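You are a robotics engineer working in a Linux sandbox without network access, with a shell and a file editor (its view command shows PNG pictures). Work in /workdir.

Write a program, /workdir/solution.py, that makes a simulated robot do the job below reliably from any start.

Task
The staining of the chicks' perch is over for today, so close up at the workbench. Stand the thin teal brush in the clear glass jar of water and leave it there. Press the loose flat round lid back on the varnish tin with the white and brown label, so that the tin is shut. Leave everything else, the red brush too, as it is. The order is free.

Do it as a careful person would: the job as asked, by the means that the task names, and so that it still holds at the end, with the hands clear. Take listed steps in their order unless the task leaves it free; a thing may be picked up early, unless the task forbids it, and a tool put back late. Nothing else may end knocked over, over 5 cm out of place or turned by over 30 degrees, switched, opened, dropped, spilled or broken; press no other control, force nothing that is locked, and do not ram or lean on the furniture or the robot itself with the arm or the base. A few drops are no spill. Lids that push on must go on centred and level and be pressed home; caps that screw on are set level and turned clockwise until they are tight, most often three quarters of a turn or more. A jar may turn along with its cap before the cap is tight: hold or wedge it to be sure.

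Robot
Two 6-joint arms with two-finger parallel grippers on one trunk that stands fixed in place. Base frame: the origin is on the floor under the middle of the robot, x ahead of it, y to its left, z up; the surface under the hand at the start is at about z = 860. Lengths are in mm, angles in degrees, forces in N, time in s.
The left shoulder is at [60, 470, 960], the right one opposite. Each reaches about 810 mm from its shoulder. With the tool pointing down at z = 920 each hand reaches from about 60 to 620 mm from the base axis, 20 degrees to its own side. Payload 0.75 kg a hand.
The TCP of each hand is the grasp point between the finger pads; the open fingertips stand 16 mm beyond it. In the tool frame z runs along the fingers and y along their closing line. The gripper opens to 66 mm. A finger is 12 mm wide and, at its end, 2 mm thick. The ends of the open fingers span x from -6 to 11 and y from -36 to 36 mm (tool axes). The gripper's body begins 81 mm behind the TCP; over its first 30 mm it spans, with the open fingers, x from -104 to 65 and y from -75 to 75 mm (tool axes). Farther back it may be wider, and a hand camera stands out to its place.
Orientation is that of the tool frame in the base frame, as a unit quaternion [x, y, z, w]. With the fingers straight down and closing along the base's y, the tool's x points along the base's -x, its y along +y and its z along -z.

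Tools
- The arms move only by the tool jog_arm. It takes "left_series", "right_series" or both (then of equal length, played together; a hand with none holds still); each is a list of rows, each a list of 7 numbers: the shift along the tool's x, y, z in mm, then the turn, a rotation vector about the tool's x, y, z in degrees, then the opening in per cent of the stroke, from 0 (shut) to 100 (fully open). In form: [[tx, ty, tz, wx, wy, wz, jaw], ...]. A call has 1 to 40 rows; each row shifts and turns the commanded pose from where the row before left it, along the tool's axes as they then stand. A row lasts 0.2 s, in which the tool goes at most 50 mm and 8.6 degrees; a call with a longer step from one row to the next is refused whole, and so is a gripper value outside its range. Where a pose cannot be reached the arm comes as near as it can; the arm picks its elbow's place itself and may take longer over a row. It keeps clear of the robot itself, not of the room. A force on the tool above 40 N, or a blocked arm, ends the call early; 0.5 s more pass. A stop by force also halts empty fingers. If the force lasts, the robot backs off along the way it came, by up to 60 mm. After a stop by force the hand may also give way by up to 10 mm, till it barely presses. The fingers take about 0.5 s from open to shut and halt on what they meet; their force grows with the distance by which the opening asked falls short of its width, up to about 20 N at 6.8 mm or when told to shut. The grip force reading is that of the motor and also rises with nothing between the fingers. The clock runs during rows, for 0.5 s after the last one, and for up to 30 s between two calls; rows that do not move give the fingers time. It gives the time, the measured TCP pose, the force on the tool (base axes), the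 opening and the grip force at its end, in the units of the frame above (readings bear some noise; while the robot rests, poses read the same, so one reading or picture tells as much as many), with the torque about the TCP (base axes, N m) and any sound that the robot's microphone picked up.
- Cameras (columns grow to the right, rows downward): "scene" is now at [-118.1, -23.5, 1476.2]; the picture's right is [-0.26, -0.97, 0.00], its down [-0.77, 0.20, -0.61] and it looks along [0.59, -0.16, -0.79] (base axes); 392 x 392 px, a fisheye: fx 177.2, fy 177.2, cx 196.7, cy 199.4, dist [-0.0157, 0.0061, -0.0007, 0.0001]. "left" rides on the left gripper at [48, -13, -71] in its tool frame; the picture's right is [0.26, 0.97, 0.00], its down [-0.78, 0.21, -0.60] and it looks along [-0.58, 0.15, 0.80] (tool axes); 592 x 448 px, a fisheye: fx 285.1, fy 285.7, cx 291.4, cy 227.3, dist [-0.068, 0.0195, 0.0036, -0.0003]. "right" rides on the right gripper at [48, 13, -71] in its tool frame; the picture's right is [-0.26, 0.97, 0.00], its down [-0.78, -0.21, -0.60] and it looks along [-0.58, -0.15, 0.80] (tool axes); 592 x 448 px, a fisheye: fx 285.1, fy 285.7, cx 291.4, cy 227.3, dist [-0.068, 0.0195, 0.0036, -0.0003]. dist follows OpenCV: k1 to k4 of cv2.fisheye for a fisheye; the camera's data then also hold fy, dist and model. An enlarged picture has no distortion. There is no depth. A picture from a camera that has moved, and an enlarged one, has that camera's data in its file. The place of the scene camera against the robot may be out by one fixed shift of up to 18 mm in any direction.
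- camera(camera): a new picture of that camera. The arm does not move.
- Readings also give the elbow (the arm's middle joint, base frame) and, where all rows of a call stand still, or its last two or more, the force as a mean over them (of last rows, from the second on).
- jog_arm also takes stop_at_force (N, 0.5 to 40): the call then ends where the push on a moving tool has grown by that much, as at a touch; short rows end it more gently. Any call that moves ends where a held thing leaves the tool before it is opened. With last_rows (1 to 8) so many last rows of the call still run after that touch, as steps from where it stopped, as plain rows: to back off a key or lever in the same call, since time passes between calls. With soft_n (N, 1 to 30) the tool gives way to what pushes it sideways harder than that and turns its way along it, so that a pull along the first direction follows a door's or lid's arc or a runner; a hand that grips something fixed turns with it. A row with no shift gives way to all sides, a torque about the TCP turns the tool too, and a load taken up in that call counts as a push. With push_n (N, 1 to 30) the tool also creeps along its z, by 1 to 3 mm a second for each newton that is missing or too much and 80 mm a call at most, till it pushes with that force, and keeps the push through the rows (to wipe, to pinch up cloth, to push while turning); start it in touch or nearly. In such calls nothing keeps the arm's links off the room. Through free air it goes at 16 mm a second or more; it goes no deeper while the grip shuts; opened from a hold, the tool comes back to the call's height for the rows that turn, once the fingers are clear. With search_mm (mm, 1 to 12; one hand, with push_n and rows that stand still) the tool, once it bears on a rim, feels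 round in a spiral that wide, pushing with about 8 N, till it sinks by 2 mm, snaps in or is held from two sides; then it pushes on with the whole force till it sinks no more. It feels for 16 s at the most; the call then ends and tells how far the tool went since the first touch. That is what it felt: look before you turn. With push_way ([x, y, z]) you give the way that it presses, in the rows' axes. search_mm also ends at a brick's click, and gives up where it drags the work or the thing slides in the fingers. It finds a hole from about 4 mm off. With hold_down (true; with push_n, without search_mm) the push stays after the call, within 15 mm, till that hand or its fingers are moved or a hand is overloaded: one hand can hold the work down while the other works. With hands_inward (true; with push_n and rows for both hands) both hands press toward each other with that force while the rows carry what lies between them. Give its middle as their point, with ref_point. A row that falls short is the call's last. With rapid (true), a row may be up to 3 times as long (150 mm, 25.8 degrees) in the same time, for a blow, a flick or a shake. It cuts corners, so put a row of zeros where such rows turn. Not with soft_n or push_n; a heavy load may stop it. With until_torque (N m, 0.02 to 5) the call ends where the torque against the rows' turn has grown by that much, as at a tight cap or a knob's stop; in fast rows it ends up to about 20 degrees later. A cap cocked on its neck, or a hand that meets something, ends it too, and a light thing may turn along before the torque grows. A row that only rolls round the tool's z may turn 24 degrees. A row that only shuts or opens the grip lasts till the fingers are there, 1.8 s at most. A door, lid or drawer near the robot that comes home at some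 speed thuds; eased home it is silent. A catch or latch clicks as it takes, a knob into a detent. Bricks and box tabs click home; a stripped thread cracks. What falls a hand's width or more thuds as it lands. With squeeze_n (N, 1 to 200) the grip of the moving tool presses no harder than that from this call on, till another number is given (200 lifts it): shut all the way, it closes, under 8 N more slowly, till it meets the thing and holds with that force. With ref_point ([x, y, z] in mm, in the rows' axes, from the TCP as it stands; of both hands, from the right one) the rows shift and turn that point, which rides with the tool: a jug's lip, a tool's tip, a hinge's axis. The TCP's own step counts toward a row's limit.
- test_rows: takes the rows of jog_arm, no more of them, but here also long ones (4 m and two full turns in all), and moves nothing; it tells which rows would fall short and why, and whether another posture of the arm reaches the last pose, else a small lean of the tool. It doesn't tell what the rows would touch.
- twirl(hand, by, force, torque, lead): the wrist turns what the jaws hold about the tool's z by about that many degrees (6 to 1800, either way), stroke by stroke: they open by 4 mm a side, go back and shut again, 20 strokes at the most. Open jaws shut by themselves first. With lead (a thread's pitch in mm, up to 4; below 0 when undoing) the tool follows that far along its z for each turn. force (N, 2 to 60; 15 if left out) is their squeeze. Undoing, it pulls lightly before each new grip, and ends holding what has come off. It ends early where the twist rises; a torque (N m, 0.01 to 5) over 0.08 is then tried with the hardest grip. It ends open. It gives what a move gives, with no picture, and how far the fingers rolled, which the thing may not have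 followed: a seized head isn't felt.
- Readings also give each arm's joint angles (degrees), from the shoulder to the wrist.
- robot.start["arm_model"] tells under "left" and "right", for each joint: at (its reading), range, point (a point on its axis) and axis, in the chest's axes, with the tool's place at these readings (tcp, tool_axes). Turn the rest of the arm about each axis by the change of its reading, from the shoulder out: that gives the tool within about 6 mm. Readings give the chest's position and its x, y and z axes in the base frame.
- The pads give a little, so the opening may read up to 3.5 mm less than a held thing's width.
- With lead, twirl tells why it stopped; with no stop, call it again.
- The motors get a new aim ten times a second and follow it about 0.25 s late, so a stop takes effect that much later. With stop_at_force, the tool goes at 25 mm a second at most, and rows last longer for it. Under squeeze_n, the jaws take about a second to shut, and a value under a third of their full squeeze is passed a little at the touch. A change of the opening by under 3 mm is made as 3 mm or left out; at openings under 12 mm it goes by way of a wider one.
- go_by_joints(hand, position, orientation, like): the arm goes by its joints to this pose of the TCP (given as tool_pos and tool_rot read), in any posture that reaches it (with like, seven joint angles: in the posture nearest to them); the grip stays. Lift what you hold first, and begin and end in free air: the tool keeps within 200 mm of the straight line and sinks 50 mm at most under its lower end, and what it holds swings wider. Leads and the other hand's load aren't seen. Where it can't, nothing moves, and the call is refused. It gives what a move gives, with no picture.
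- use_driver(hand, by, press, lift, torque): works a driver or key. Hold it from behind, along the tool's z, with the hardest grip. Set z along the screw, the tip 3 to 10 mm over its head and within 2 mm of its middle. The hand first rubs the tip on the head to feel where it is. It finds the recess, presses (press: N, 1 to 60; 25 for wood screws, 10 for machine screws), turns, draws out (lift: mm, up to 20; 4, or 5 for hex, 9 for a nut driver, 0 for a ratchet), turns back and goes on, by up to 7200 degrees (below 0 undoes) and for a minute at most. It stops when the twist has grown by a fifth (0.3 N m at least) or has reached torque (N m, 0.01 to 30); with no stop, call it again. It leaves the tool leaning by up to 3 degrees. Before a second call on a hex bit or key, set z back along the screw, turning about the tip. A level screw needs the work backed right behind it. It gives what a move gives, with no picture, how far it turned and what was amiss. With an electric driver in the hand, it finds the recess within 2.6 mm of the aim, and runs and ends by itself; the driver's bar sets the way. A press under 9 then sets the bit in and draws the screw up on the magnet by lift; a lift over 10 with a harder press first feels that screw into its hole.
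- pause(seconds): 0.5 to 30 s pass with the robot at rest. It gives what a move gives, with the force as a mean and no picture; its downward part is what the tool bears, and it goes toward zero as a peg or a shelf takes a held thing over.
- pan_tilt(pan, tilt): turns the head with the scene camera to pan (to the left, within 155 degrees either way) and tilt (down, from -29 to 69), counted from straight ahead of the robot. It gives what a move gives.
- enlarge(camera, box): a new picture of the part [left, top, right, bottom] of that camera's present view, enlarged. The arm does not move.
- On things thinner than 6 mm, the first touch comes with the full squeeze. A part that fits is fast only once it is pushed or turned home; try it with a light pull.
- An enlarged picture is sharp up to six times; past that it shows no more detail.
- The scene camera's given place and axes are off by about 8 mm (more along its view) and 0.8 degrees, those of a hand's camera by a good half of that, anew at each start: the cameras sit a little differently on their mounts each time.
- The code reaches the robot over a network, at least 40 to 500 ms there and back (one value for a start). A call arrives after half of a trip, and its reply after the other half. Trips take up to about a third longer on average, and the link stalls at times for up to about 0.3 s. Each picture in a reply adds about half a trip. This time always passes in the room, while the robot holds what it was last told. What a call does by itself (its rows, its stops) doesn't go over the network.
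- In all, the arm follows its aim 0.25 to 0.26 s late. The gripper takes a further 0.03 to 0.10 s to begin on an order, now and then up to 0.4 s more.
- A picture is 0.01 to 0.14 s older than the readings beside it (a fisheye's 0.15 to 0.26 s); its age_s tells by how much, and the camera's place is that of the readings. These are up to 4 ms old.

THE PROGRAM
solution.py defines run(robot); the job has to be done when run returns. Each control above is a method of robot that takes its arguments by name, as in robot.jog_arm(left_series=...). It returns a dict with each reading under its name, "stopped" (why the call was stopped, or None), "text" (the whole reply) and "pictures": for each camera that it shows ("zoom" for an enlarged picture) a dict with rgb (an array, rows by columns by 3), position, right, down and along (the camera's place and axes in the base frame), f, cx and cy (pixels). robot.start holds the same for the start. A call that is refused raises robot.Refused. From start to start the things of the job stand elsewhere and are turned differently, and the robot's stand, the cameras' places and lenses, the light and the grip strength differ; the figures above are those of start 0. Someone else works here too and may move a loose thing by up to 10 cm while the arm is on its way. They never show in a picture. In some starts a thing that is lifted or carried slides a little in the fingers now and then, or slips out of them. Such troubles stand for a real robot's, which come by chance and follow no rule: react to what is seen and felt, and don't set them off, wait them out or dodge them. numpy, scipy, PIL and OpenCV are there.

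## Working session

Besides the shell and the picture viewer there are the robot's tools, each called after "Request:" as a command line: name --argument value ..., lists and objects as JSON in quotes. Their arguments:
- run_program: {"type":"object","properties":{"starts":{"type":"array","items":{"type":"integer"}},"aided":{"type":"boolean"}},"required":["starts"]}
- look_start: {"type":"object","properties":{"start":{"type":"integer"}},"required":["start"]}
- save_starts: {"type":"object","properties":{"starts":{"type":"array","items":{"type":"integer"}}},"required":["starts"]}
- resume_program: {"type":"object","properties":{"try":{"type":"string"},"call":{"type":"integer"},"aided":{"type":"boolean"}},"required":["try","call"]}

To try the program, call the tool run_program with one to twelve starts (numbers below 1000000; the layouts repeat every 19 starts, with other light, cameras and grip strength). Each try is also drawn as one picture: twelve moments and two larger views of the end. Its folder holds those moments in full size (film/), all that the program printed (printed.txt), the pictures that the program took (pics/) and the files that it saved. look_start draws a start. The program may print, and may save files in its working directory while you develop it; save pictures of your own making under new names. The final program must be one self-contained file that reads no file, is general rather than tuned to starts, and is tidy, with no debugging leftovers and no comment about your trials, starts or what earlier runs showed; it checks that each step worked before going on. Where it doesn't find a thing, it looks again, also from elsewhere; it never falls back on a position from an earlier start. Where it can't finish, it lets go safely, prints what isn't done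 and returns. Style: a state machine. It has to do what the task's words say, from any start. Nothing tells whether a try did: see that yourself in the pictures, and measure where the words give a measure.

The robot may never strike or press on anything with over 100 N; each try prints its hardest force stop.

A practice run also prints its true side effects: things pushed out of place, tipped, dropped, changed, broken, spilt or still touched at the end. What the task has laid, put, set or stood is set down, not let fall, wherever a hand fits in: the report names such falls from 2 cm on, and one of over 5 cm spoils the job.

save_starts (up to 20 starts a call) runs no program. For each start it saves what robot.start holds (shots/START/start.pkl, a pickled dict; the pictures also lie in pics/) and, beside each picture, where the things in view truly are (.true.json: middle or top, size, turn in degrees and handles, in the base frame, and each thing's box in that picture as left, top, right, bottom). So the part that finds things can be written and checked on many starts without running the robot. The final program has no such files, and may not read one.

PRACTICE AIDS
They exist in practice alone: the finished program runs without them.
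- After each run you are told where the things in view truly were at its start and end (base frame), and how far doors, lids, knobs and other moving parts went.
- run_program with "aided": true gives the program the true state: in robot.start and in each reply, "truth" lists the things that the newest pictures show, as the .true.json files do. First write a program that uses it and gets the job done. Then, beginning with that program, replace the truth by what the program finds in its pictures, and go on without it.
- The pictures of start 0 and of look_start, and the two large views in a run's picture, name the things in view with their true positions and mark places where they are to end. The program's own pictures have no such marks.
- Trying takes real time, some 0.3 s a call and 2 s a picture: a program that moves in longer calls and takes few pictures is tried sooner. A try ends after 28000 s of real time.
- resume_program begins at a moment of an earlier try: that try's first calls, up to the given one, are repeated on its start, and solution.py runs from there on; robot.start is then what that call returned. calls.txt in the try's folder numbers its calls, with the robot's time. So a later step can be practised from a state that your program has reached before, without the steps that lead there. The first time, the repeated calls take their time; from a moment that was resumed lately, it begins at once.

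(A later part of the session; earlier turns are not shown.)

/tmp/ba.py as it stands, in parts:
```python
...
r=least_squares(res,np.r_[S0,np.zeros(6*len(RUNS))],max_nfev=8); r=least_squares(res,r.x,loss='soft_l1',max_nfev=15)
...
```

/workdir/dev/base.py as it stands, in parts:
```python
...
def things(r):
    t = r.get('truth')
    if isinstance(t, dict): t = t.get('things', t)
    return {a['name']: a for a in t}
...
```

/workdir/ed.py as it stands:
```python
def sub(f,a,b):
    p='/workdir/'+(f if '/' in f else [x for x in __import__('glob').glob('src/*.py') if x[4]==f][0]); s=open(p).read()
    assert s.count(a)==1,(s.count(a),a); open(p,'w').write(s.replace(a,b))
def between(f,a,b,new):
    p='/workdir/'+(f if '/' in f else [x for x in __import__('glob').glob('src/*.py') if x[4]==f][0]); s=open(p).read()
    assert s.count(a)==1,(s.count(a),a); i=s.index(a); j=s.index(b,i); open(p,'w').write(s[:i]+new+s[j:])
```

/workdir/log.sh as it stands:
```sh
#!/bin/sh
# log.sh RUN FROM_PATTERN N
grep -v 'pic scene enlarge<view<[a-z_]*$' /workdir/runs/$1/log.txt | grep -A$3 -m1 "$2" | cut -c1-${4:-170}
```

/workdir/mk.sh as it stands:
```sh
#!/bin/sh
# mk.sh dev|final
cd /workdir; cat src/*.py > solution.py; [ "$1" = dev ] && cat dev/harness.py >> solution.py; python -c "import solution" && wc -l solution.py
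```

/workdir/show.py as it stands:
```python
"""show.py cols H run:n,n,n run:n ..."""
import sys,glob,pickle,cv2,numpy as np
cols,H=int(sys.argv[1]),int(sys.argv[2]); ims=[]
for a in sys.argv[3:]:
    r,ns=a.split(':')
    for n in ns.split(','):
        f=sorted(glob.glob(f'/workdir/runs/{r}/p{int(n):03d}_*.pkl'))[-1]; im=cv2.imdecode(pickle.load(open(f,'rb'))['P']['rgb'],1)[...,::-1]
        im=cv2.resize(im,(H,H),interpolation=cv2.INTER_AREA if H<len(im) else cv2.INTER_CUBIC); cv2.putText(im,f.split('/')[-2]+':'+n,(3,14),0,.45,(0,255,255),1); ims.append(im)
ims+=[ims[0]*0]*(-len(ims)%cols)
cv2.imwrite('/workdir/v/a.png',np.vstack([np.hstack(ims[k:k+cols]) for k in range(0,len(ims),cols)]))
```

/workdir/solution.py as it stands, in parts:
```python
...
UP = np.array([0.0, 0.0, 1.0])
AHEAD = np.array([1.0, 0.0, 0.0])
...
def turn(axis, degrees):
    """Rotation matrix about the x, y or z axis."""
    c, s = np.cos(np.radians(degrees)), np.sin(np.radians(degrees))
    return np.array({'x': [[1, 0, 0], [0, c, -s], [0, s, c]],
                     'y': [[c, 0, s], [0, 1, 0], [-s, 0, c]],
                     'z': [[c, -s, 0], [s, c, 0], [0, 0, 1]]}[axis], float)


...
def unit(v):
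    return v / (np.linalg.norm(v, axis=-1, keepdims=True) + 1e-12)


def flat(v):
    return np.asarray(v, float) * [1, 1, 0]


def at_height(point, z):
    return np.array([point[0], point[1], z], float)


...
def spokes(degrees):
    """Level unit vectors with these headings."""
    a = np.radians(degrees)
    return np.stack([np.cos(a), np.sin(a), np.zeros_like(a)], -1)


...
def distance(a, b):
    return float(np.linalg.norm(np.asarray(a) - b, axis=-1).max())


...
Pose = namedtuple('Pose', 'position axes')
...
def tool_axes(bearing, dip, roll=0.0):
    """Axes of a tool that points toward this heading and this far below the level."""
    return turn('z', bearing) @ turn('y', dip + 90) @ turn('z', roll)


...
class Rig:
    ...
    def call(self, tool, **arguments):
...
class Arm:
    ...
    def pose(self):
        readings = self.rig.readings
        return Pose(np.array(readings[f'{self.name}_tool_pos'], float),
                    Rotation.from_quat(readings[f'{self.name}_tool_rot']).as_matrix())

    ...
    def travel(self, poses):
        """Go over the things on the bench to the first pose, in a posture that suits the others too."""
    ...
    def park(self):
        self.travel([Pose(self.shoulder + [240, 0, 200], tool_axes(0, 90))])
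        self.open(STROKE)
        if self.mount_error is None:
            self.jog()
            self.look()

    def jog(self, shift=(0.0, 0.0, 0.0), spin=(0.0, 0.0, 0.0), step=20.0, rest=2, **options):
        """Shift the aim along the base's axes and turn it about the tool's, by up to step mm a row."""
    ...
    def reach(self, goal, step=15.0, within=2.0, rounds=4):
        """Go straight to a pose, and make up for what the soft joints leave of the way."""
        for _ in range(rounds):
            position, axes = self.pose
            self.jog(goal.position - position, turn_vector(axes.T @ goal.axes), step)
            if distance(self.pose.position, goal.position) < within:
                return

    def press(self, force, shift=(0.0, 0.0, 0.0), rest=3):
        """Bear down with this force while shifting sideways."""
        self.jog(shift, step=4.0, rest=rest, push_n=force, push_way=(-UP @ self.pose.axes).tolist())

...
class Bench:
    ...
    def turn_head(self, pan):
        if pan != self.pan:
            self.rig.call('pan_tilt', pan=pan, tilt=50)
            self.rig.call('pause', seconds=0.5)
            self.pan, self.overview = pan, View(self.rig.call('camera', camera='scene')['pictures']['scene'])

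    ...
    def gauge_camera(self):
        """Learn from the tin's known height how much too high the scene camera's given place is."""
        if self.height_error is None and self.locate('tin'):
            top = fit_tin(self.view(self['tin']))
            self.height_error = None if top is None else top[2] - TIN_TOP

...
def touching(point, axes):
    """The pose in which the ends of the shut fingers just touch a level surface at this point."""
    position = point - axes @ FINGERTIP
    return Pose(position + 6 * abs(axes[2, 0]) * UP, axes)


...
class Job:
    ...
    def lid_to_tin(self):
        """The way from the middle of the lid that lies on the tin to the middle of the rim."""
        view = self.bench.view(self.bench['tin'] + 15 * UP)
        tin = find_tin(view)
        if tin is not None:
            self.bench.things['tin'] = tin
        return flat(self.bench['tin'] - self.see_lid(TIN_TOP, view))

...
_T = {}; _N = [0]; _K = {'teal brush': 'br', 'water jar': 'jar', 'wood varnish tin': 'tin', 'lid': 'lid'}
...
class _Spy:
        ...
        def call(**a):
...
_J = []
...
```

```bash
cd /workdir && ./log.sh 018_start0 "STATE slide_lid_out" 30 | grep -v "pic scene"; ./log.sh 018_start0 "STATE take_brush" 400 | grep -E "PLAN|^[a-z]|br=|held_br" | grep -v "pic scene" | cut -c1-185 | head -70
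```

```text
STATE slide_lid_out
      find_lid [289.1, -134.3, 859.9]
      find_edge 208.7
  PLAN slide the lid right cost/room [67.3, 42.8] z [-0.8, -1.2, -9.9] q [55.5, 24.9, 76.7, -0.1, 86.4, 2.0] off [0.0, 0.0, 0.0]
#21 t12.2 r travel<begin<touch_lid  [308.0, -111.6, 1027.7] F [-9.6, -14.6, -6.0] w 66.0 [55, 14, 78, 0, 87, 2] [0, 86, 2]
#22 t13.2 r travel<begin<touch_lid  [311.6, -105.1, 945.6] F [-4.4, -7.5, 1.5] w 66.0 [55, 25, 77, 0, 86, 2] [0, 86, 2]
#23 t14.3 r jog<begin<touch_lid  [311.7, -104.9, 943.8] F [-5.6, -9.9, -0.8] w 66.0
      find_lid [288.3, -134.0, 861.1]
      find_tin [405.1, -250.6, 918.5]
      find_jar [412.2, 98.0, 915.0]
#27 pic right enlarge<look<fix_lid
      find_lid [292.1, -133.4, 859.4]
      find_lid [288.0, -133.9, 861.5]
#29 t16.9 r jog<reach<touch_lid  [313.1, -106.0, 889.8] F [1.8, 5.2, 5.9] w 0.0
#30 t18.1 r jog<reach<touch_lid  [311.8, -110.0, 884.3] F [3.6, 5.0, 6.1] w 0.0
      find_lid [288.9, -134.2, 860.2]
#32 t20.6 r jog<press<touch_lid 3.0 [312.5, -110.3, 878.1] F [1.3, 2.5, 8.5] w 0.0
      find_lid [288.4, -134.0, 861.0]
#34 t23.7 r jog<press<slide_lid_out 4.0 [284.8, -112.4, 878.2] F [13.2, 14.1, 9.1] w 0.0 lid=[286, -140, 862, -90, 0, 860]
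      find_lid [282.7, -133.5, 864.2]
#36 t26.0 r jog<slide_lid_out<w  [276.8, -114.7, 920.5] F [-0.6, -3.0, -10.0] w 0.0
      find_lid [285.0, -134.4, 860.3]
STATE slide_lid_out
      find_lid [285.4, -134.5, 859.7]
      find_edge 209.0
  PLAN slide the lid right cost/room [67.1, 44.6] z [-0.8, -1.2, -9.9] q [55.5, 25.0, 76.5, -0.1, 86.5, 2.0] off [4.4, 0.4, -0.0]
#40 t28.3 r jog<open<begin  [276.9, -114.2, 922.7] F [3.4, 5.5, -4.7] w 65.6
#41 t29.4 r travel<begin<touch_lid  [275.6, -115.9, 1015.7] F [7.6, 14.3, 2.5] w 65.6 [59, 9, 87, 0, 82, 5] [0, 82, 5]
#42 t30.3 r travel<begin<touch_lid  [307.6, -108.6, 1027.7] F [-10.9, -14.6, -8.5] w 65.6 [56, 14, 78, 0, 86, 2] [0, 87, 2]
#43 t31.3 r travel<begin<touch_lid  [311.9, -104.6, 944.5] F [-9.4, -12.9, -2.8] w 65.6 [56, 25, 77, 0, 86, 2] [0, 87, 2]
#44 t32.5 r jog<begin<touch_lid  [312.2, -104.5, 943.9] F [-8.2, -11.6, -1.8] w 65.6
  PLAN take the brush left cost/room [129.5, 84.5] z [-0.0, 0.0, -10.0] q [43.3, -3.0, 110.8, -0.0, 72.2, 133.4] off [0.0, 0.0, 0.0]
#198 t184.5 l jog<take_brush<w  [301.7, 310.5, 875.7] F [-3.2, 3.2, 7.4] w 6.8 br=[299, 244, 865, -92, 1, 860]
#199 t186.9 l jog<reach<take_brush  [298.5, 312.5, 912.3] F [1.2, -0.2, -11.1] w 6.8 br=[294, 246, 901, -92, 2, 894]
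  PLAN stand the brush in the jar left cost/room [7.5, 29.6] z [-0.8, -9.9, -1.4] q [26.1, 11.6, 87.0, -95.1, -67.5, 84.0] off [5.4, -4.0, 0.0]
#200 t188.1 l travel<stand_brush<w  [295.4, 314.0, 1025.0] F [7.2, -8.3, 1.1] w 6.8 [34, -27, 125, 0, 62, 124] [0, 62, 124] br=[293, 247, 1026, -94, 24, 1001]
#201 t190.5 l travel<stand_brush<w  [497.3, 211.1, 1201.5] F [-10.2, 6.8, -1.5] w 6.8 [30, -9, 107, -45, -2, 101] [-48, -3, 104] br=[481, 167, 1162, -124, 89, 1098]
stand_brush: go_by_joints was refused: it found no way there; nothing moved
#203 t192.9 l travel<put_back<recover  [298.5, 313.2, 1026.6] F [10.8, -7.8, 3.2] w 6.4 [34, -26, 124, 0, 62, 124] [0, 62, 124] br=[296, 246, 1027, -94, 40, 1002]
#204 t194.1 l travel<put_back<recover  [301.4, 310.3, 927.0] F [-0.8, -0.5, 4.0] w 6.4 [34, -7, 124, 0, 62, 124] [0, 62, 124] br=[297, 244, 916, -93, 22, 908]
#205 t196.9 l jog<reach<put_back  [301.7, 311.2, 878.5] F [2.2, -0.9, 7.1] w 6.4 br=[298, 245, 867, -93, 22, 859]
#206 t198.4 l jog<open<put_back  [301.4, 311.3, 877.6] F [0.6, -0.1, 4.9] w 25.6 br=[300, 245, 865, -93, 0, 860]
  PLAN take the brush left cost/room [129.5, 83.8] z [0.0, 0.0, -10.0] q [43.3, -2.2, 109.9, -0.0, 72.3, 130.3] off [5.4, -4.0, 0.0]
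#231 t226.8 l jog<take_brush<w  [303.3, 310.9, 875.7] F [3.3, -1.1, 5.2] w 6.8 br=[297, 245, 865, -95, 0, 860]
#232 t229.2 l jog<reach<take_brush  [298.1, 313.4, 915.3] F [0.6, 0.3, -10.7] w 6.8 br=[289, 248, 896, -96, 8, 877]
  PLAN stand the brush in the jar left cost/room [7.5, 29.6] z [-0.8, -9.9, -1.4] q [26.2, 11.6, 87.0, -95.1, -67.4, 84.0] off [5.4, -4.3, 0.0]
#233 t230.4 l travel<stand_brush<w  [294.6, 315.3, 1023.9] F [9.0, -7.4, 5.5] w 6.8 [33, -27, 125, 0, 62, 120] [0, 62, 120] br=[291, 247, 1016, -95, 23, 1006]
#234 t232.7 l travel<stand_brush<w  [498.7, 211.8, 1199.0] F [-10.3, 9.0, -2.1] w 6.4 [30, -9, 107, -42, -2, 97] [-48, -2, 102] br=[490, 166, 1156, -115, 104, 1089]
stand_brush: go_by_joints was refused: it found no way there; nothing moved
#236 t235.1 l travel<put_back<recover  [299.5, 313.9, 1026.8] F [10.3, -7.2, 3.9] w 6.4 [33, -26, 124, 0, 62, 120] [0, 62, 120] br=[296, 246, 1018, -95, 38, 1007]
#237 t236.3 l travel<put_back<recover  [303.3, 311.3, 927.2] F [1.8, -0.2, 7.5] w 6.4 [33, -7, 124, 0, 62, 120] [0, 62, 120] br=[296, 246, 909, -96, 21, 889]
#238 t239.0 l jog<reach<put_back  [302.4, 309.8, 878.3] F [2.1, -0.5, 7.8] w 6.4 br=[295, 244, 866, -95, 21, 859]
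#239 t240.6 l jog<open<put_back  [301.7, 309.9, 877.2] F [0.4, 0.2, 6.7] w 25.6 br=[297, 244, 865, -95, 0, 860]
  PLAN take the brush left cost/room [129.5, 82.5] z [0.0, 0.0, -10.0] q [43.9, -2.4, 110.1, -0.0, 72.3, 128.3] off [5.4, -4.3, 0.0]
#264 t268.0 l jog<take_brush<w  [303.3, 308.9, 875.7] F [3.7, -1.5, 7.2] w 6.8 br=[294, 244, 865, -98, 0, 860]
#265 t270.4 l jog<reach<take_brush  [298.8, 312.6, 914.8] F [1.2, 0.0, -10.2] w 6.8 br=[288, 248, 904, -98, 2, 898]
  PLAN stand the brush in the jar left cost/room [7.5, 29.6] z [-0.8, -9.9, -1.4] q [26.1, 11.6, 87.1, -95.1, -67.5, 83.8] off [5.3, -4.0, 0.0]
#266 t271.9 l travel<stand_brush<w  [296.3, 314.2, 1021.0] F [-4.3, 1.9, -1.3] w 0.0 [33, -26, 125, 0, 62, 117] [0, 62, 117] br=[310, 297, 865, -98, 0, 860] stopped (left
stand_brush: go_by_joints was stopped: stopped (left hand): the held thing left the tool; the commanded pose is now the measured one
recover: the left hand is empty
  PLAN take the brush left cost/room [129.5, 122.2] z [0.0, 0.0, -10.0] q [35.1, -6.9, 115.1, -0.0, 71.7, 116.4] off [5.3, -4.0, 0.0]
#290 t292.6 l jog<take_brush<w  [320.6, 362.2, 875.7] F [5.5, -1.5, 12.2] w 6.8 br=[308, 297, 865, -101, 0, 860]
#291 t294.9 l jog<reach<take_brush  [311.3, 365.7, 912.1] F [-0.5, -1.1, -9.7] w 6.8 br=[297, 301, 892, -102, 9, 872]
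#292 t296.5 l jog<reach<take_brush  [319.0, 362.3, 926.8] F [1.2, -0.1, -9.7] w 6.8 br=[305, 298, 907, -102, 9, 887]
  PLAN stand the brush in the jar left cost/room [7.5, 29.6] z [-0.8, -9.9, -1.4] q [26.1, 11.4, 87.5, -95.0, -67.5, 83.7] off [4.4, -3.5, 0.0]
#293 t297.7 l travel<stand_brush<w  [313.3, 364.5, 1027.7] F [11.1, -6.6, 5.4] w 6.8 [23, -29, 126, 0, 63, 104] [0, 62, 104] br=[305, 298, 1013, -99, 23, 998]
#294 t300.0 l travel<stand_brush<w  [515.6, 257.8, 1203.2] F [-11.9, 7.1, -3.6] w 6.8 [24, -10, 108, -41, -2, 87] [-47, -2, 94] br=[515, 216, 1154, -107, 93, 1078]
stand_brush: go_by_joints was refused: it found no way there; nothing moved
#296 t302.3 l travel<put_back<recover  [314.8, 365.2, 1028.5] F [11.2, -6.4, 3.3] w 6.8 [22, -29, 126, 0, 62, 103] [0, 62, 104] br=[307, 299, 1014, -100, 23, 998]
#297 t303.5 l travel<put_back<recover  [319.1, 363.4, 926.8] F [1.7, 0.4, 5.6] w 6.8 [22, -9, 126, 0, 62, 104] [0, 62, 104] br=[306, 299, 907, -101, 9, 887]
#298 t306.1 l jog<reach<put_back  [319.5, 363.0, 877.9] F [1.7, -1.5, 7.0] w 6.8 br=[305, 298, 866, -102, 4, 859]
#299 t307.6 l jog<open<put_back  [318.0, 363.4, 876.8] F [2.0, -0.5, 5.8] w 25.8 br=[306, 299, 865, -102, 0, 860]
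  PLAN take the brush left cost/room [129.5, 122.9] z [0.0, 0.0, -10.0] q [35.3, -7.8, 116.1, -0.0, 71.7, 113.2] off [4.4, -3.5, 0.0]
#322 t331.2 l jog<take_brush<w  [319.5, 363.4, 875.8] F [5.5, -2.5, 2.5] w 20.0 br=[302, 299, 865, -105, 0, 860] stops so far: 1, the hardest at 40 N stopped in row 1 (le
take_brush: jog_arm was stopped: stopped in row 1 (left hand): the force on the tool passed its limit at 40 N (the readings are from after the stop); the commanded pose i
#323 t333.2 l jog<draw_back<recover  [315.1, 364.9, 908.6] F [0.7, 0.3, -11.1] w 6.8 br=[298, 300, 898, -105, 1, 892] stops so far: 1, the hardest at 40 N
#324 t334.4 l travel<park<recover  [312.7, 365.4, 1023.5] F [10.4, -2.7, 1.9] w 6.8 [23, -30, 128, 0, 59, 100] [0, 59, 100] br=[299, 300, 1016, -105, 22, 1005] stops so f
#325 t336.4 l travel<park<recover  [299.4, 469.1, 1155.3] F [-8.8, -0.8, -13.0] w 6.8 [0, -19, 92, 0, 109, 0] [0, 109, 0] br=[233, 472, 1142, 176, 2, 1133] stops so far: 
#326 t338.2 l jog<open<park  [299.5, 469.8, 1155.8] F [-4.4, 0.6, -5.7] w 66.0 br=[243, 470, 884, 180, 25, 856] heard: thud stops so far: 1, the hardest at 40 N
  PLAN take the brush left cost/room [129.5, 267.2] z [0.0, -0.0, -10.0] q [-4.2, -28.4, 134.1, 0.0, 74.3, -15.8] off [4.5, -3.6, 0.0]
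#336 t341.0 l travel<begin<take_brush  [244.3, 482.9, 1033.5] F [8.8, -1.1, 7.0] w 66.0 [-4, -46, 134, 0, 75, -16] [0, 74, -16] br=[245, 470, 883, 180, 25, 856] stops so 
#337 t342.1 l travel<begin<take_brush  [257.1, 484.5, 972.4] F [0.7, -0.8, 6.9] w 66.0 [-4, -29, 134, 0, 74, -16] [0, 74, -16] br=[246, 470, 882, -180, 25, 856] stops so 
#343 t346.3 l jog<reach<take_brush  [309.7, 487.1, 895.2] F [-11.7, -1.3, 0.7] w 26.0 br=[247, 470, 882, -180, 25, 856] stops so far: 1, the hardest at 40 N
#344 t347.5 l jog<reach<take_brush  [315.2, 488.1, 897.4] F [-10.2, 0.1, -0.9] w 26.0 br=[248, 470, 881, -180, 25, 856] stops so far: 1, the hardest at 40 N
#346 t349.3 l jog<reach<take_brush  [325.8, 481.2, 888.0] F [1.7, 2.3, 21.2] w 25.8 br=[249, 469, 881, -180, 29, 855] stops so far: 1, the hardest at 40 N
#347 t350.7 l jog<reach<take_brush  [325.9, 480.6, 888.2] F [-4.7, -0.2, 3.1] w 25.8 br=[249, 469, 880, 180, 31, 855] stops so far: 2, the hardest at 40 N stopped in row 
take_brush: jog_arm was stopped: stopped in row 5 (left hand): the force on the tool passed its limit at 40 N (the readings are from after the stop); the commanded pose i
#348 t352.9 l jog<draw_back<recover  [320.7, 480.8, 920.8] F [1.6, 0.4, -10.5] w 26.0 br=[249, 469, 881, 180, 27, 856] stops so far: 2, the hardest at 40 N
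#349 t354.1 l travel<park<recover  [314.1, 480.3, 1029.1] F [9.5, 1.6, 3.4] w 26.0 [-2, -36, 131, 0, 60, -14] [0, 60, -14] br=[251, 469, 879, 180, 27, 856] stops so far: 
#350 t355.8 l travel<park<recover  [299.0, 470.5, 1155.7] F [-10.1, 1.5, -12.8] w 26.0 [0, -20, 92, 0, 109, 0] [0, 109, 0] br=[263, 463, 865, 180, 91, 858] stops so far: 
  PLAN take the brush left cost/room [129.5, 256.8] z [0.0, -0.0, -10.0] q [5.0, -30.6, 135.6, -0.0, 75.0, 4.3] off [-10.3, -12.3, 0.0]
#374 t374.3 l jog<take_brush<w  [330.0, 466.8, 876.1] F [1.9, 1.7, 8.0] w 6.8 br=[264, 470, 866, 176, 91, 857] stops so far: 2, the hardest at 40 N
#375 t376.7 l jog<reach<take_brush  [325.1, 465.0, 914.8] F [1.8, 1.0, -10.5] w 6.8 br=[261, 469, 891, 175, 94, 862] stops so far: 2, the hardest at 40 N
  PLAN stand the brush in the jar left cost/room [7.5, 30.0] z [-0.8, -9.9, -1.4] q [25.3, 10.2, 88.9, 85.0, 68.2, -96.6] off [1.2, 3.9, 0.0]
#376 t378.5 l travel<stand_brush<w  [250.4, 467.2, 1149.1] F [2.7, 0.1, 9.9] w 6.6 [-2, -63, 129, 3, 62, -3] [0, 62, 0] br=[234, 469, 1082, 171, 100, 987] stops so far: 2
#377 t380.2 l travel<stand_brush<w  [338.5, 281.4, 1170.9] F [-8.6, 1.3, -10.8] w 6.4 [13, -28, 110, 42, 65, -48] [43, 65, -48] br=[326, 293, 1106, 132, 93, 1011] stops s
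#378 t381.8 l travel<stand_brush<w  [410.3, 101.2, 1168.5] F [-15.3, 6.4, -5.1] w 6.4 [25, 9, 90, 84, 68, -96] [85, 68, -97] br=[417, 84, 1104, -72, 90, 1005] stops so fa
#379 t383.0 l jog<reach<stand_brush  [414.5, 97.0, 1170.2] F [-15.5, 6.9, -4.2] w 6.2 br=[421, 78, 1103, -75, 90, 1004] stops so far: 2, the hardest at 40 N
      find_held_brush [[421.1, 66.9, 1009.3], [0.1, -0.2, -1.0]]
  PLAN stand the brush in the jar left cost/room [10.5, 40.2] z [-0.7, -9.1, -4.1] q [28.7, 11.5, 77.2, 63.0, 68.6, -78.1] off [1.2, 3.9, 0.0]
#383 t384.9 l travel<stand_brush<w  [410.3, 90.0, 1167.2] F [-15.4, 8.0, -7.9] w 6.2 [29, 11, 78, 63, 69, -79] [63, 69, -78] br=[417, 92, 1096, 59, 96, 996] stops so far:
```

```bash
cd /workdir && grep -E "press<slide|press<touch|PLAN slide|^slide" runs/018_start0/log.txt | cut -c1-150 | head -16; grep -E "PLAN (pinch|lay)|travel<(begin<pinch|lay_lid)" runs/018_start0/log.txt | cut -c1-190;  grep -B7 "has been moved" runs/018_start3/log.txt | cut -c1-170; grep -h "PLAN slide" runs/018_start[123]/log.txt | cut -c1-150
```

```text
  PLAN slide the lid right cost/room [67.3, 42.8] z [-0.8, -1.2, -9.9] q [55.5, 24.9, 76.7, -0.1, 86.4, 2.0] off [0.0, 0.0, 0.0]
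#32 t20.6 r jog<press<touch_lid 3.0 [312.5, -110.3, 878.1] F [1.3, 2.5, 8.5] w 0.0
#34 t23.7 r jog<press<slide_lid_out 4.0 [284.8, -112.4, 878.2] F [13.2, 14.1, 9.1] w 0.0 lid=[286, -140, 862, -90, 0, 860]
  PLAN slide the lid right cost/room [67.1, 44.6] z [-0.8, -1.2, -9.9] q [55.5, 25.0, 76.5, -0.1, 86.5, 2.0] off [4.4, 0.4, -0.0]
#53 t38.8 r jog<press<touch_lid 3.0 [308.0, -110.1, 878.2] F [0.4, 1.6, 8.5] w 0.0
#55 t41.9 r jog<press<slide_lid_out 4.0 [280.2, -111.7, 878.5] F [11.3, 12.5, 8.4] w 0.0 lid=[283, -141, 862, -90, 0, 860]
  PLAN slide the lid right cost/room [66.9, 46.5] z [-0.8, -1.2, -9.9] q [55.8, 24.5, 77.3, -0.1, 86.2, 2.4] off [4.4, 0.3, -0.0]
#74 t57.1 r jog<press<touch_lid 3.0 [305.7, -110.6, 878.3] F [0.0, -0.5, 10.1] w 0.0 lid=[283, -140, 862, -90, 0, 860]
#76 t60.2 r jog<press<slide_lid_out 4.0 [277.2, -111.9, 878.2] F [12.2, 13.9, 11.3] w 0.0 lid=[279, -141, 862, -90, 0, 860]
slide_lid_out: the lid is not where it should be
  PLAN slide the lid right cost/room [66.6, 19.9] z [0.8, 1.2, -9.9] q [54.1, 1.0, 110.7, 0.5, 60.2, 45.5] off [4.4, 0.6, -0.0]
#101 t79.5 r jog<press<touch_lid 3.0 [280.8, -158.0, 880.7] F [3.4, 4.2, 9.3] w 0.0
#103 t82.6 r jog<press<slide_lid_out 4.0 [252.1, -156.8, 880.7] F [12.5, 10.6, 10.8] w 0.0 lid=[251, -140, 862, -90, 0, 860]
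#105 t84.9 r jog<press<slide_lid_out 4.0 [235.5, -156.9, 880.8] F [11.4, 9.7, 9.5] w 0.0 lid=[235, -140, 862, -90, 0, 860]
#107 t86.3 r jog<press<slide_lid_out 4.0 [232.1, -156.6, 880.8] F [11.9, 10.6, 11.3] w 0.0 lid=[231, -140, 862, -90, 0, 860]
  PLAN slide the lid right cost/room [43.8, 277.7] z [0.0, -0.0, -10.0] q [33.5, 0.0, 88.7, -0.0, 91.2, 104.4] off [-7.5, 8.3, -0.0]
  PLAN pinch the lid right cost/room [77.2, 174.5] z [8.7, 0.0, -5.0] q [106.5, 16.1, 119.6, -57.7, 79.3, -133.0] off [3.3, 0.9, 0.0]
#112 t91.7 r travel<begin<pinch_lid  [219.1, -168.0, 1039.0] F [4.4, 10.2, 3.6] w 66.0 [63, -18, 117, -1, 57, 55] [-1, 57, 55]
#113 t93.6 r travel<begin<pinch_lid  [179.6, -175.5, 1040.0] F [1.8, 11.8, 3.3] w 66.0 [84, -18, 118, -29, 68, -39] [-29, 68, -39]
#114 t95.6 r travel<begin<pinch_lid  [137.1, -146.9, 1057.4] F [1.2, 2.3, 5.0] w 66.0 [106, -11, 120, -57, 79, -133] [-58, 79, -133]
#115 t96.9 r travel<begin<pinch_lid  [133.3, -135.3, 914.8] F [2.0, -4.0, 2.1] w 66.0 [106, 16, 120, -57, 79, -133] [-58, 79, -133]
  PLAN lay the lid on the tin right cost/room [4.1, 306.4] z [9.8, 1.7, -0.7] q [69.9, -12.2, 151.2, -111.0, 67.6, -127.9] off [-7.5, 8.3, -0.0]
#131 t112.5 r travel<lay_lid<w  [175.0, -146.3, 1065.4] F [-4.5, 11.6, 1.7] w 2.4 [100, -11, 120, -61, 77, -139] [-61, 77, -139] lid=[226, -152, 1035, -89, 40, 986]
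#132 t114.1 r travel<lay_lid<w  [323.0, -253.2, 1089.4] F [1.2, 13.0, -0.2] w 2.4 [70, -23, 144, -102, 62, -148] [-102, 62, -148] lid=[384, -262, 1086, -78, 5, 1080]
#119 pic scene enlarge<view<track
      find_tin [428.7, -152.7, 918.5]
#120 pic left enlarge<look<take_brush
      find_brush [[281.0, 59.4, 865.0], [265.1, 257.8, 865.0]]
#121 t113.8 l jog<reach<take_brush  [277.0, 96.9, 895.2] F [-6.9, 13.5, -0.3] w 26.1 br=[329, 251, 865, 96, 0, 860]
#122 t115.0 l jog<reach<take_brush  [277.7, 94.0, 897.3] F [-5.7, 12.9, 0.0] w 26.1
#123 pic left enlarge<look<take_brush
take_brush: the brush has been moved
  PLAN slide the lid right cost/room [87.4, 45.7] z [1.4, 2.4, -9.6] q [57.3, 12.4, 97.1, 1.0, 54.5, 47.7] off [0.0, 0.0, 0.0]
  PLAN slide the lid right cost/room [89.0, 174.1] z [1.6, 2.3, -9.6] q [53.6, 30.2, 47.1, 0.5, 86.7, 94.2] off [-12.9, -4.0, 0.0]
  PLAN slide the lid right cost/room [66.7, 44.0] z [-0.8, -1.2, -9.9] q [55.5, 23.1, 79.5, -0.1, 85.4, 3.3] off [0.0, 0.0, 0.0]
  PLAN slide the lid right cost/room [47.7, 249.4] z [0.0, 0.0, -10.0] q [30.8, 15.7, 67.8, -0.0, 96.5, 6.2] off [12.6, -3.8, -0.0]
  PLAN slide the lid right cost/room [71.7, 18.0] z [-0.7, -1.2, -9.9] q [58.3, 34.5, 60.5, -0.0, 92.9, -2.6] off [0.0, 0.0, 0.0]
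  PLAN slide the lid right cost/room [52.3, 197.1] z [0.0, -0.0, -10.0] q [42.8, 14.9, 69.1, -0.0, 96.1, 119.0] off [-14.9, 12.5, -0.0]
```

```bash
cd /workdir && cat > dev/x1.py <<'EOF'

def run(robot):
    global print
    print = _b.print
    J = Job(_Spy(robot)); _J.append(J); arm = J.arms[0]; arm.opening = 0.
    J.rig.call('pause', seconds=0.5)
    for k in range(4): arm.press(18, np.array([2.5, 3.5, 0]))
    for f in (14, 11, 8, 6, 4, 2): arm.press(f, rest=8)
EOF
./mk.sh dev; cat dev/x1.py >> solution.py
```

```text
1258 solution.py
```

Request:
resume_program --try "018_start1" --call 125 --aided true

```text
start 1: the program ran to its end; ended at 141 s after 11 calls; force stops 0; side effects: varnish/cap is still touched; picture: runs/019_start1/film.png
truly, at the start (base frame, mm): teal brush middle [270.0, 246.0, 865.0], turned -134.0 degrees; water jar middle [423.0, 247.0, 915.0], turned 178.0 degrees; wood varnish tin middle [409.0, 37.0, 918.0], turned 165.0 degrees; open stain tin middle [550.0, -340.0, 918.0], turned -90.0 degrees; lid middle [290.0, -40.0, 862.0], turned -90.0 degrees
truly, at the end (base frame, mm): teal brush middle [270.0, 246.0, 865.0], turned -134.0 degrees; water jar middle [423.0, 247.0, 915.0], turned 178.0 degrees; wood varnish tin middle [410.0, 36.0, 918.0], turned 165.0 degrees; lid middle [412.0, 34.0, 979.0], turned -50.0 degrees; stain cup middle [560.0, 30.0, 896.0], turned -90.0 degrees; middle bench drawer middle [416.0, 370.0, 730.0], slid to 0.0 (shut 0.0, open 330.0); short perch rail middle [535.0, 460.0, 879.0], turned -89.0 degrees; right bench drawer middle [416.0, -90.0, 730.0], slid to 0.0 (shut 0.0, open 330.0); stirring stick middle [655.0, -155.0, 862.0], turned 0.0 degrees; red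 brush middle [650.0, 230.0, 865.0], turned -86.0 degrees; sanding block middle [685.0, 470.0, 875.0], turned -96.0 degrees; open stain tin middle [550.0, -340.0, 918.0], turned -90.0 degrees; wide paint brush middle [715.0, 220.0, 868.0], turned -87.0 degrees; marking pencil middle [650.0, 681.0, 864.0], turned -94.0 degrees; left bench drawer middle [416.0, 830.0, 730.0], slid to 0.0 (shut 0.0, open 330.0)
truly, parts that move: middle bench drawer slides from 0 (shut) to 330 (open) mm: 0 at the start, 0 to 0 on the way, 0 at the end; right bench drawer slides from 0 (shut) to 330 (open) mm: 0 at the start, 0 to 0 on the way, 0 at the end; left bench drawer slides from 0 (shut) to 330 (open) mm: 0 at the start, 0 to 0 on the way, 0 at the end
#2 t121.9 l jog<press<run 18 [305.6, 473.0, 1139.2] F [10.5, -0.3, 10.1] w 0.0
#3 t123.5 l jog<press<run 18 [308.6, 476.5, 1108.2] F [12.8, -1.0, 10.0] w 0.0
#4 t125.0 l jog<press<run 18 [311.7, 479.7, 1078.3] F [12.3, 0.6, 9.0] w 0.0
#5 t126.6 l jog<press<run 18 [313.1, 483.5, 1050.8] F [8.0, -0.8, 7.7] w 0.0 tin=[410, 37, 918, 165, 0] lid=[410, 35, 979, -50, 0, 977]
#6 t129.0 l jog<press<run 14 [312.8, 483.2, 1001.0] F [1.8, 0.4, 8.0] w 0.0 lid=[411, 35, 979, -50, 0, 977]
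#7 t131.4 l jog<press<run 11 [313.0, 483.4, 959.5] F [2.7, -0.7, 7.1] w 0.0
#8 t133.8 l jog<press<run 8 [313.2, 483.5, 931.1] F [0.8, -0.4, 8.9] w 0.0 tin=[410, 36, 918, 165, 0]
#9 t136.1 l jog<press<run 6 [313.0, 483.3, 910.9] F [1.9, 1.4, 7.4] w 0.0 lid=[411, 34, 979, -50, 0, 977]
#10 t138.5 l jog<press<run 4 [313.1, 483.5, 899.5] F [3.4, 1.6, 7.7] w 0.0
#11 t140.9 l jog<press<run 2 [313.6, 483.7, 894.1] F [2.4, 1.0, 9.0] w 0.0
```

```bash
cd /workdir && cat > dev/x1.py <<'EOF'

def run(robot):
    global print
    print = _b.print
    J = Job(_Spy(robot)); _J.append(J); arm = J.arms[1]; arm.opening = 0.
    J.rig.call('pause', seconds=0.5); print(J.rig.readings['right_tool_pos'], J.rig.readings['right_ft_force'])
    for k in range(2): arm.press(18, np.array([-3.3, 2.3, 0]))
    for f in (28, 14, 8, 4, 2): arm.press(f, rest=8)
    for k in range(4): arm.jog(3 * UP)
EOF
./mk.sh dev; cat dev/x1.py >> solution.py
```

```text
1258 solution.py
```

Request:
resume_program --try "018_start1" --call 121 --aided true

```text
start 1: the program crashed; ended at 121 s after 4 calls; force stops 1, the hardest at 40 N; side effects: none; picture: runs/020_start1/film.png
truly, at the start (base frame, mm): teal brush middle [270.0, 246.0, 865.0], turned -134.0 degrees; water jar middle [423.0, 247.0, 915.0], turned 178.0 degrees; wood varnish tin middle [409.0, 37.0, 918.0], turned 165.0 degrees; open stain tin middle [550.0, -340.0, 918.0], turned -90.0 degrees; lid middle [290.0, -40.0, 862.0], turned -90.0 degrees
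truly, at the end (base frame, mm): teal brush middle [270.0, 246.0, 865.0], turned -134.0 degrees; water jar middle [423.0, 247.0, 915.0], turned 178.0 degrees; wood varnish tin middle [410.0, 37.0, 918.0], turned 165.0 degrees; lid middle [409.0, 34.0, 979.0], turned -50.0 degrees; stain cup middle [560.0, 30.0, 896.0], turned -90.0 degrees; right bench drawer middle [416.0, -90.0, 730.0], slid to 0.0 (shut 0.0, open 330.0); stirring stick middle [655.0, -155.0, 862.0], turned 0.0 degrees; red brush middle [650.0, 230.0, 865.0], turned -86.0 degrees; short perch rail middle [535.0, 460.0, 879.0], turned -89.0 degrees; open stain tin middle [550.0, -340.0, 918.0], turned -90.0 degrees; wide paint brush middle [715.0, 220.0, 868.0], turned -87.0 degrees
truly, parts that move: middle bench drawer slides from 0 (shut) to 330 (open) mm: 0 at the start, 0 to 0 on the way, 0 at the end; right bench drawer slides from 0 (shut) to 330 (open) mm: 0 at the start, 0 to 0 on the way, 0 at the end
[420.4, 5.4, 995.3] [9.3, 21.9, 28.7]
#2 t118.6 r jog<press<run 18 [420.5, 5.1, 995.3] F [11.0, 21.1, 28.7] w 0.0 tin=[410, 37, 918, 165, 0] lid=[410, 37, 979, -50, 0, 977]
#3 t120.2 r jog<press<run 18 [420.5, 4.9, 995.2] F [9.4, 14.5, 27.2] w 0.0
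#4 t121.2 r jog<press<run 28 [420.2, 3.5, 996.6] F [-13.5, -16.9, -7.5] w 0.0 lid=[409, 34, 979, -50, 0, 977] heard: snap stopped in row 3 (right hand): the force on the tool passed its limit at 40 N (the readings are from after the stop); the commanded pose is now the measured one
Traceback (most recent call last):
  File "solution.py", line 1266, in run
    for f in (28, 14, 8, 4, 2): arm.press(f, rest=8)
                                ~~~~~~~~~^^^^^^^^^^^
  File "solution.py", line 626, in press
    self.jog(shift, step=4.0, rest=rest, push_n=force, push_way=(-UP @ self.pose.axes).tolist())
    ~~~~~~~~^^^^^^^^^^^^^^^^^^^^^^^^^^^^^^^^^^^^^^^^^^^^^^^^^^^^^^^^^^^^^^^^^^^^^^^^^^^^^^^^^^^^
  File "solution.py", line 613, in jog
    self.rig.call('jog_arm', **{f'{self.name}_series': series}, **options)
    ~~~~~~~~~~~~~^^^^^^^^^^^^^^^^^^^^^^^^^^^^^^^^^^^^^^^^^^^^^^^^^^^^^^^^^
  File "solution.py", line 501, in call
    raise Setback(f'{tool} was stopped: {reply["stopped"]}')
<run_path>.Setback: jog_arm was stopped: stopped in row 3 (right hand): the force on the tool passed its limit at 40 N (the readings are from after the stop); the commanded pose is now the measured one
```

```bash
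cd /workdir && cat > dev/x1.py <<'EOF'

def run(robot):
    J = Job(_Spy(robot)); _J.append(J); b = J.bench; arm = J.arms[1]
    J.rig.call('pause', seconds=0.5); arm.opening = 0.
    axes = arm.pose.axes
    arm.jog(80 * UP, step=8)
    b.turn_head(0); b.things['tin'] = np.array([406, -250, 918.5]); b.things['lid'] = np.array([400, -250, 979.]); b.gauge_camera()
    off = np.array([3.4, -1.1, 0])
    def look():
        arm.reach(Pose(at_height(arm.pose.position, 1050), axes), step=8, within=15); return J.lid_to_tin()
    def touch():
        p = touching(b['lid'] + off + 1.5 * UP, axes); arm.reach(Pose(p.position + 6 * UP, axes)); arm.press(1, rest=8)
    for k in range(9):
        m = look(); touch()
        arm.press(1, 5.5 * unit(m)); s1 = J.snapped
        m1 = look(); touch(); zs = []
        for f in (4, 8, 14, 22, 4): arm.press(f, rest=8); zs.append((f, J.rig.readings['right_ft_force'][2], J.snapped))
        m2 = look()
        _b.print(m[:2], s1, m1[:2], zs, m2[:2], _T['lid'])
        if J.snapped: break
EOF
./mk.sh dev; cat dev/x1.py >> solution.py; grep -n "" runs/017_start0/calls.txt | sed -n '100,108p'
```

```text
1258 solution.py
100:100 89.4 s jog_arm
101:101 91.7 s jog_arm
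102:102 91.8 s enlarge
103:103 94.0 s jog_arm
104:104 94.1 s enlarge
105:105 96.4 s jog_arm
106:106 96.4 s enlarge
107:107 98.2 s jog_arm
108:108 98.3 s enlarge
```

Request:
resume_program --try "017_start0" --call 106 --aided true

```text
start 0: the program ran to its end; ended at 394 s after 182 calls; force stops 0; side effects: none; picture: runs/021_start0/film.png
truly, at the start (base frame, mm): teal brush middle [302.0, 244.0, 865.0], turned -90.0 degrees; water jar middle [415.0, 93.0, 915.0], turned 65.0 degrees; wood varnish tin middle [408.0, -257.0, 918.0], turned 91.0 degrees; lid middle [290.0, -140.0, 862.0], turned -90.0 degrees; short perch rail middle [535.0, 360.0, 879.0], turned -89.0 degrees; stain cup middle [560.0, -70.0, 896.0], turned -90.0 degrees; open stain tin middle [550.0, -440.0, 918.0], turned -90.0 degrees; right bench drawer middle [416.0, -190.0, 730.0], slid to 0.0 (shut 0.0, open 330.0)
truly, at the end (base frame, mm): teal brush middle [302.0, 244.0, 865.0], turned -90.0 degrees; water jar middle [415.0, 93.0, 915.0], turned 65.0 degrees; wood varnish tin middle [409.0, -256.0, 918.0], turned 91.0 degrees; lid middle [401.0, -256.0, 979.0], turned -80.0 degrees; open stain tin middle [550.0, -440.0, 918.0], turned -90.0 degrees; stain cup middle [560.0, -70.0, 896.0], turned -90.0 degrees; stirring stick middle [655.0, -255.0, 862.0], turned 0.0 degrees; right bench drawer middle [416.0, -190.0, 730.0], slid to 0.0 (shut 0.0, open 330.0); short perch rail middle [535.0, 360.0, 879.0], turned -89.0 degrees
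truly, parts that move: right bench drawer slides from 0 (shut) to 330 (open) mm: 0 at the start, 0 to 0 on the way, 0 at the end
[ 5.7 -1.7] False [ 4.6 -1.6] [(4, 9.4, False), (8, 16.8, False), (14, 22.3, False), (22, 31.0, False), (4, 6.4, False)] [ 5.7 -1. ] [403, -256, 979, -80, 0, 977]
[ 5.7 -1.1] False [ 5.7 -1. ] [(4, 18.0, False), (8, 16.7, False), (14, 19.5, False), (22, 28.4, False), (4, 6.0, False)] [ 5.3 -1.4] [403, -255, 979, -80, 0, 977]
[ 5.3 -1.3] False [ 5.3 -1.3] [(4, 10.0, False), (8, 15.2, False), (14, 22.5, False), (22, 27.4, False), (4, 5.9, False)] [ 6.  -0.9] [402, -256, 979, -80, 0, 977]
[ 6.  -0.9] False [ 6.  -0.9] [(4, 12.8, False), (8, 20.0, False), (14, 23.1, False), (22, 31.5, False), (4, 7.3, False)] [ 5.9 -1.1] [403, -256, 979, -80, 0, 977]
[ 5.8 -1.1] False [ 5.9 -1.1] [(4, 7.9, False), (8, 14.2, False), (14, 23.2, False), (22, 29.1, False), (4, 4.0, False)] [ 6.5 -0.8] [402, -256, 979, -80, 0, 977]
[ 6.5 -0.8] False [ 6.5 -0.8] [(4, 20.4, False), (8, 14.5, False), (14, 23.2, False), (22, 30.1, False), (4, 4.3, False)] [ 6.2 -1.2] [403, -255, 979, -80, 0, 977]
[ 6.2 -1.2] False [ 6.2 -1.2] [(4, 11.7, False), (8, 14.5, False), (14, 23.0, False), (22, 32.0, False), (4, 5.1, False)] [ 6.7 -1. ] [402, -255, 979, -80, 0, 977]
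[ 6.7 -1. ] False [ 6.7 -1. ] [(4, 12.5, False), (8, 15.5, False), (14, 22.8, False), (22, 31.8, False), (4, 6.2, False)] [ 7.4 -0.4] [402, -256, 979, -80, 0, 977]
[ 7.4 -0.4] False [ 7.4 -0.4] [(4, 12.9, False), (8, 15.5, False), (14, 23.1, False), (22, 32.5, False), (4, 4.3, False)] [ 7.8 -0.4] [401, -256, 979, -80, 0, 977]
```

```bash
cd /workdir && python - <<'EOF'
from ed import *
sub('dev/x1.py',"        arm.press(1, 5.5 * unit(m)); s1 = J.snapped","""        p0 = arm.pose.position; arm.press(1, 5 * unit(m)); n = 0
        while (arm.pose.position - p0) @ unit(m) < 1.6 and n < 12: arm.press(1, 1.2 * unit(m)); n += 1
        arm.press(1, -5 * unit(m)); s1 = n, J.snapped""")
EOF
./mk.sh dev; cat dev/x1.py >> solution.py
```

```text
1258 solution.py
```

Request:
resume_program --try "017_start0" --call 106 --aided true

```text
start 0: the program ran to its end; ended at 401 s after 184 calls; force stops 0; side effects: none; picture: runs/022_start0/film.png
truly, at the start (base frame, mm): teal brush middle [302.0, 244.0, 865.0], turned -90.0 degrees; water jar middle [415.0, 93.0, 915.0], turned 65.0 degrees; wood varnish tin middle [408.0, -257.0, 918.0], turned 91.0 degrees; lid middle [290.0, -140.0, 862.0], turned -90.0 degrees; short perch rail middle [535.0, 360.0, 879.0], turned -89.0 degrees; stain cup middle [560.0, -70.0, 896.0], turned -90.0 degrees; open stain tin middle [550.0, -440.0, 918.0], turned -90.0 degrees; right bench drawer middle [416.0, -190.0, 730.0], slid to 0.0 (shut 0.0, open 330.0)
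truly, at the end (base frame, mm): teal brush middle [302.0, 244.0, 865.0], turned -90.0 degrees; water jar middle [415.0, 93.0, 915.0], turned 65.0 degrees; wood varnish tin middle [409.0, -256.0, 918.0], turned 91.0 degrees; lid middle [397.0, -255.0, 979.0], turned -80.0 degrees; open stain tin middle [550.0, -440.0, 918.0], turned -90.0 degrees; stain cup middle [560.0, -70.0, 896.0], turned -90.0 degrees; stirring stick middle [655.0, -255.0, 862.0], turned 0.0 degrees; right bench drawer middle [416.0, -190.0, 730.0], slid to 0.0 (shut 0.0, open 330.0); short perch rail middle [535.0, 360.0, 879.0], turned -89.0 degrees
truly, parts that move: right bench drawer slides from 0 (shut) to 330 (open) mm: 0 at the start, 0 to 0 on the way, 0 at the end
[ 5.7 -1.8] (0, False) [ 6.5 -1.6] [(4, 10.5, False), (8, 16.9, False), (14, 21.5, False), (22, 29.6, False), (4, 4.9, False)] [ 7.  -1.3] [401, -256, 979, -80, 0, 977]
[ 7.  -1.3] (0, False) [ 7.  -1.3] [(4, 5.6, False), (8, 16.2, False), (14, 21.8, False), (22, 28.9, False), (4, 4.5, False)] [ 7.  -1.6] [401, -255, 979, -80, 0, 977]
[ 7.  -1.7] (0, False) [ 7.  -1.7] [(4, 8.8, False), (8, 18.7, False), (14, 21.6, False), (22, 33.0, False), (4, 3.9, False)] [ 7.1 -1.6] [401, -255, 979, -80, 0, 977]
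[ 7.1 -1.6] (0, False) [ 7.8 -1.3] [(4, 13.1, False), (8, 16.4, False), (14, 21.8, False), (22, 29.1, False), (4, 7.6, False)] [ 8.7 -0.8] [400, -256, 979, -80, 0, 977]
[ 8.7 -0.8] (0, False) [ 9.1 -0.6] [(4, 11.4, False), (8, 15.6, False), (14, 23.0, False), (22, 28.6, False), (4, 5.5, False)] [ 9.7 -0.9] [399, -256, 979, -80, 0, 977]
[ 9.7 -0.9] (0, False) [10.  -0.8] [(4, 7.3, False), (8, 17.7, False), (14, 21.2, False), (22, 30.9, False), (4, 6.1, False)] [10.2 -0.6] [398, -256, 979, -80, 0, 977]
[10.3 -0.6] (0, False) [10.2 -0.5] [(4, 7.7, False), (8, 18.2, False), (14, 21.5, False), (22, 31.1, False), (4, 4.0, False)] [10.3 -0.6] [397, -256, 979, -80, 0, 977]
[10.4 -0.7] (0, False) [10.8 -0.6] [(4, 8.8, False), (8, 17.2, False), (14, 19.0, False), (22, 29.9, False), (4, 6.9, False)] [10.8 -0.6] [397, -256, 979, -80, 0, 977]
[10.9 -0.6] (0, False) [12.2 -0.3] [(4, 12.2, False), (8, 16.9, False), (14, 23.0, False), (22, 27.2, False), (4, 4.7, False)] [11.3 -1. ] [397, -255, 979, -80, 0, 977]
```

```bash
cd /workdir && python show.py 3 400 018_start0:33,35,104; grep -hE "press<slide|press<touch" runs/018_start[23]/log.txt | cut -c1-150 | head -10
```

```text
#33 t25.9 r jog<press<touch_lid 3.0 [309.7, -119.2, 880.9] F [4.5, 8.3, 10.6] w 0.0
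#35 t29.2 r jog<press<slide_lid_out 4.0 [283.1, -122.4, 880.9] F [13.0, 10.5, 9.6] w 0.0 lid=[264, -143, 862, -91, 0, 860]
#37 t32.1 r jog<press<slide_lid_out 4.0 [255.0, -121.3, 881.0] F [12.4, 12.4, 9.4] w 0.0 lid=[238, -142, 862, -90, 0, 860]
#39 t34.0 r jog<press<slide_lid_out 4.0 [248.3, -120.5, 881.0] F [12.0, 12.1, 9.6] w 0.0 lid=[232, -141, 862, -90, 0, 860]
#95 t102.8 r jog<press<touch_lid 3.0 [426.3, -244.6, 997.0] F [13.5, 8.5, 9.8] w 0.0 lid=[428, -220, 979, -71, 1, 976]
#32 t22.5 r jog<press<touch_lid 3.0 [311.4, -58.5, 876.5] F [2.9, 2.4, 8.1] w 0.0
#34 t25.6 r jog<press<slide_lid_out 4.0 [284.6, -61.1, 876.6] F [13.6, 14.8, 9.5] w 0.0 lid=[264, -93, 862, -90, 0, 860]
#36 t28.2 r jog<press<slide_lid_out 4.0 [258.1, -59.7, 876.4] F [12.9, 13.9, 10.7] w 0.0 lid=[237, -92, 862, -90, 0, 860]
#38 t29.9 r jog<press<slide_lid_out 4.0 [252.0, -58.8, 876.5] F [13.0, 14.0, 9.9] w 0.0 lid=[231, -91, 862, -90, 0, 860]
#91 t86.6 r jog<press<touch_lid 3.0 [389.8, -185.5, 995.4] F [4.0, 4.9, 13.7] w 0.0
```

View /workdir/v/a.png

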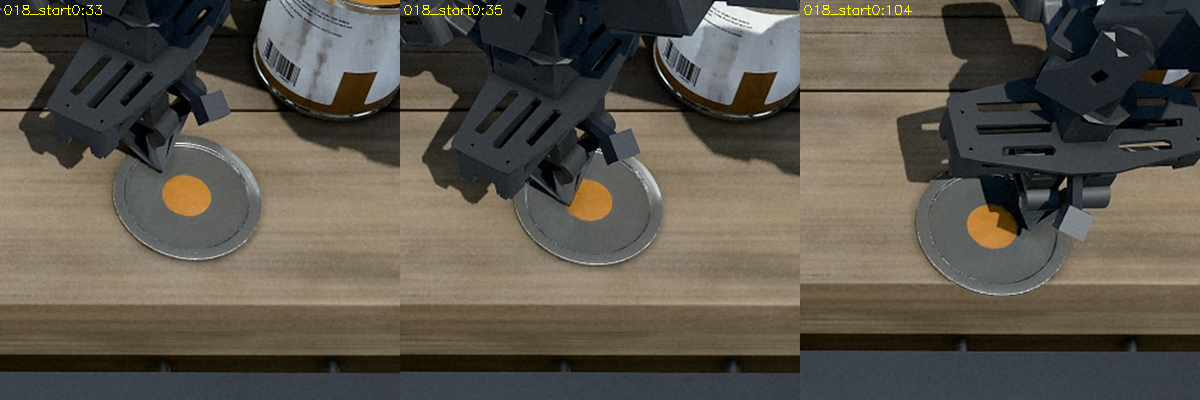

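```bash
cd /workdir && cat > dev/x2.py <<'EOF'

def run(robot):
    J = Job(_Spy(robot)); _J.append(J); b = J.bench; arm = J.arms[1]
    arm.park(); b.turn_head(0); arm.opening = 0.; arm.jog()
    def lid(): return np.array(_T['lid'][:3], float)
    home = lid() + [-25, 30, 0]; out = []
    for n, (ly, lx) in enumerate([(0,0),(-4,0),(-8,0),(-16,0),(4,0),(8,0),(16,0),(24,0),(0,8),(0,16),(0,-8),(0,-16),(8,12),(-8,12)]):
        axes = tool_axes(60, 90 - ly) @ turn('x', lx)
        p = touching(lid() + 1.5 * UP, axes)
        if n == 0: arm.travel([Pose(p.position + 40 * UP, axes)])
        arm.reach(Pose(p.position + 20 * UP, axes), within=5); arm.reach(Pose(p.position + 8 * UP, axes), within=4); arm.press(4, rest=8); r = []
        u = unit(flat(home - lid())) if distance(home, lid()) > 15 else spokes(150.0)
        for d in (u, -AHEAD, AHEAD):
            l0, p0 = lid(), arm.pose.position; arm.press(4, 22 * d); r.append('%.0f/%.0f' % ((lid() - l0) @ d, (arm.pose.position - p0) @ d))
        z = arm.pose.position[2] - p.position[2]
        arm.jog(40 * UP); out.append(f'{ly},{lx}: {" ".join(r)} z{z:.1f}')
    _b.print(' | '.join(out))
EOF
./mk.sh dev; cat dev/x2.py >> solution.py
```

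```text
1258 solution.py
```

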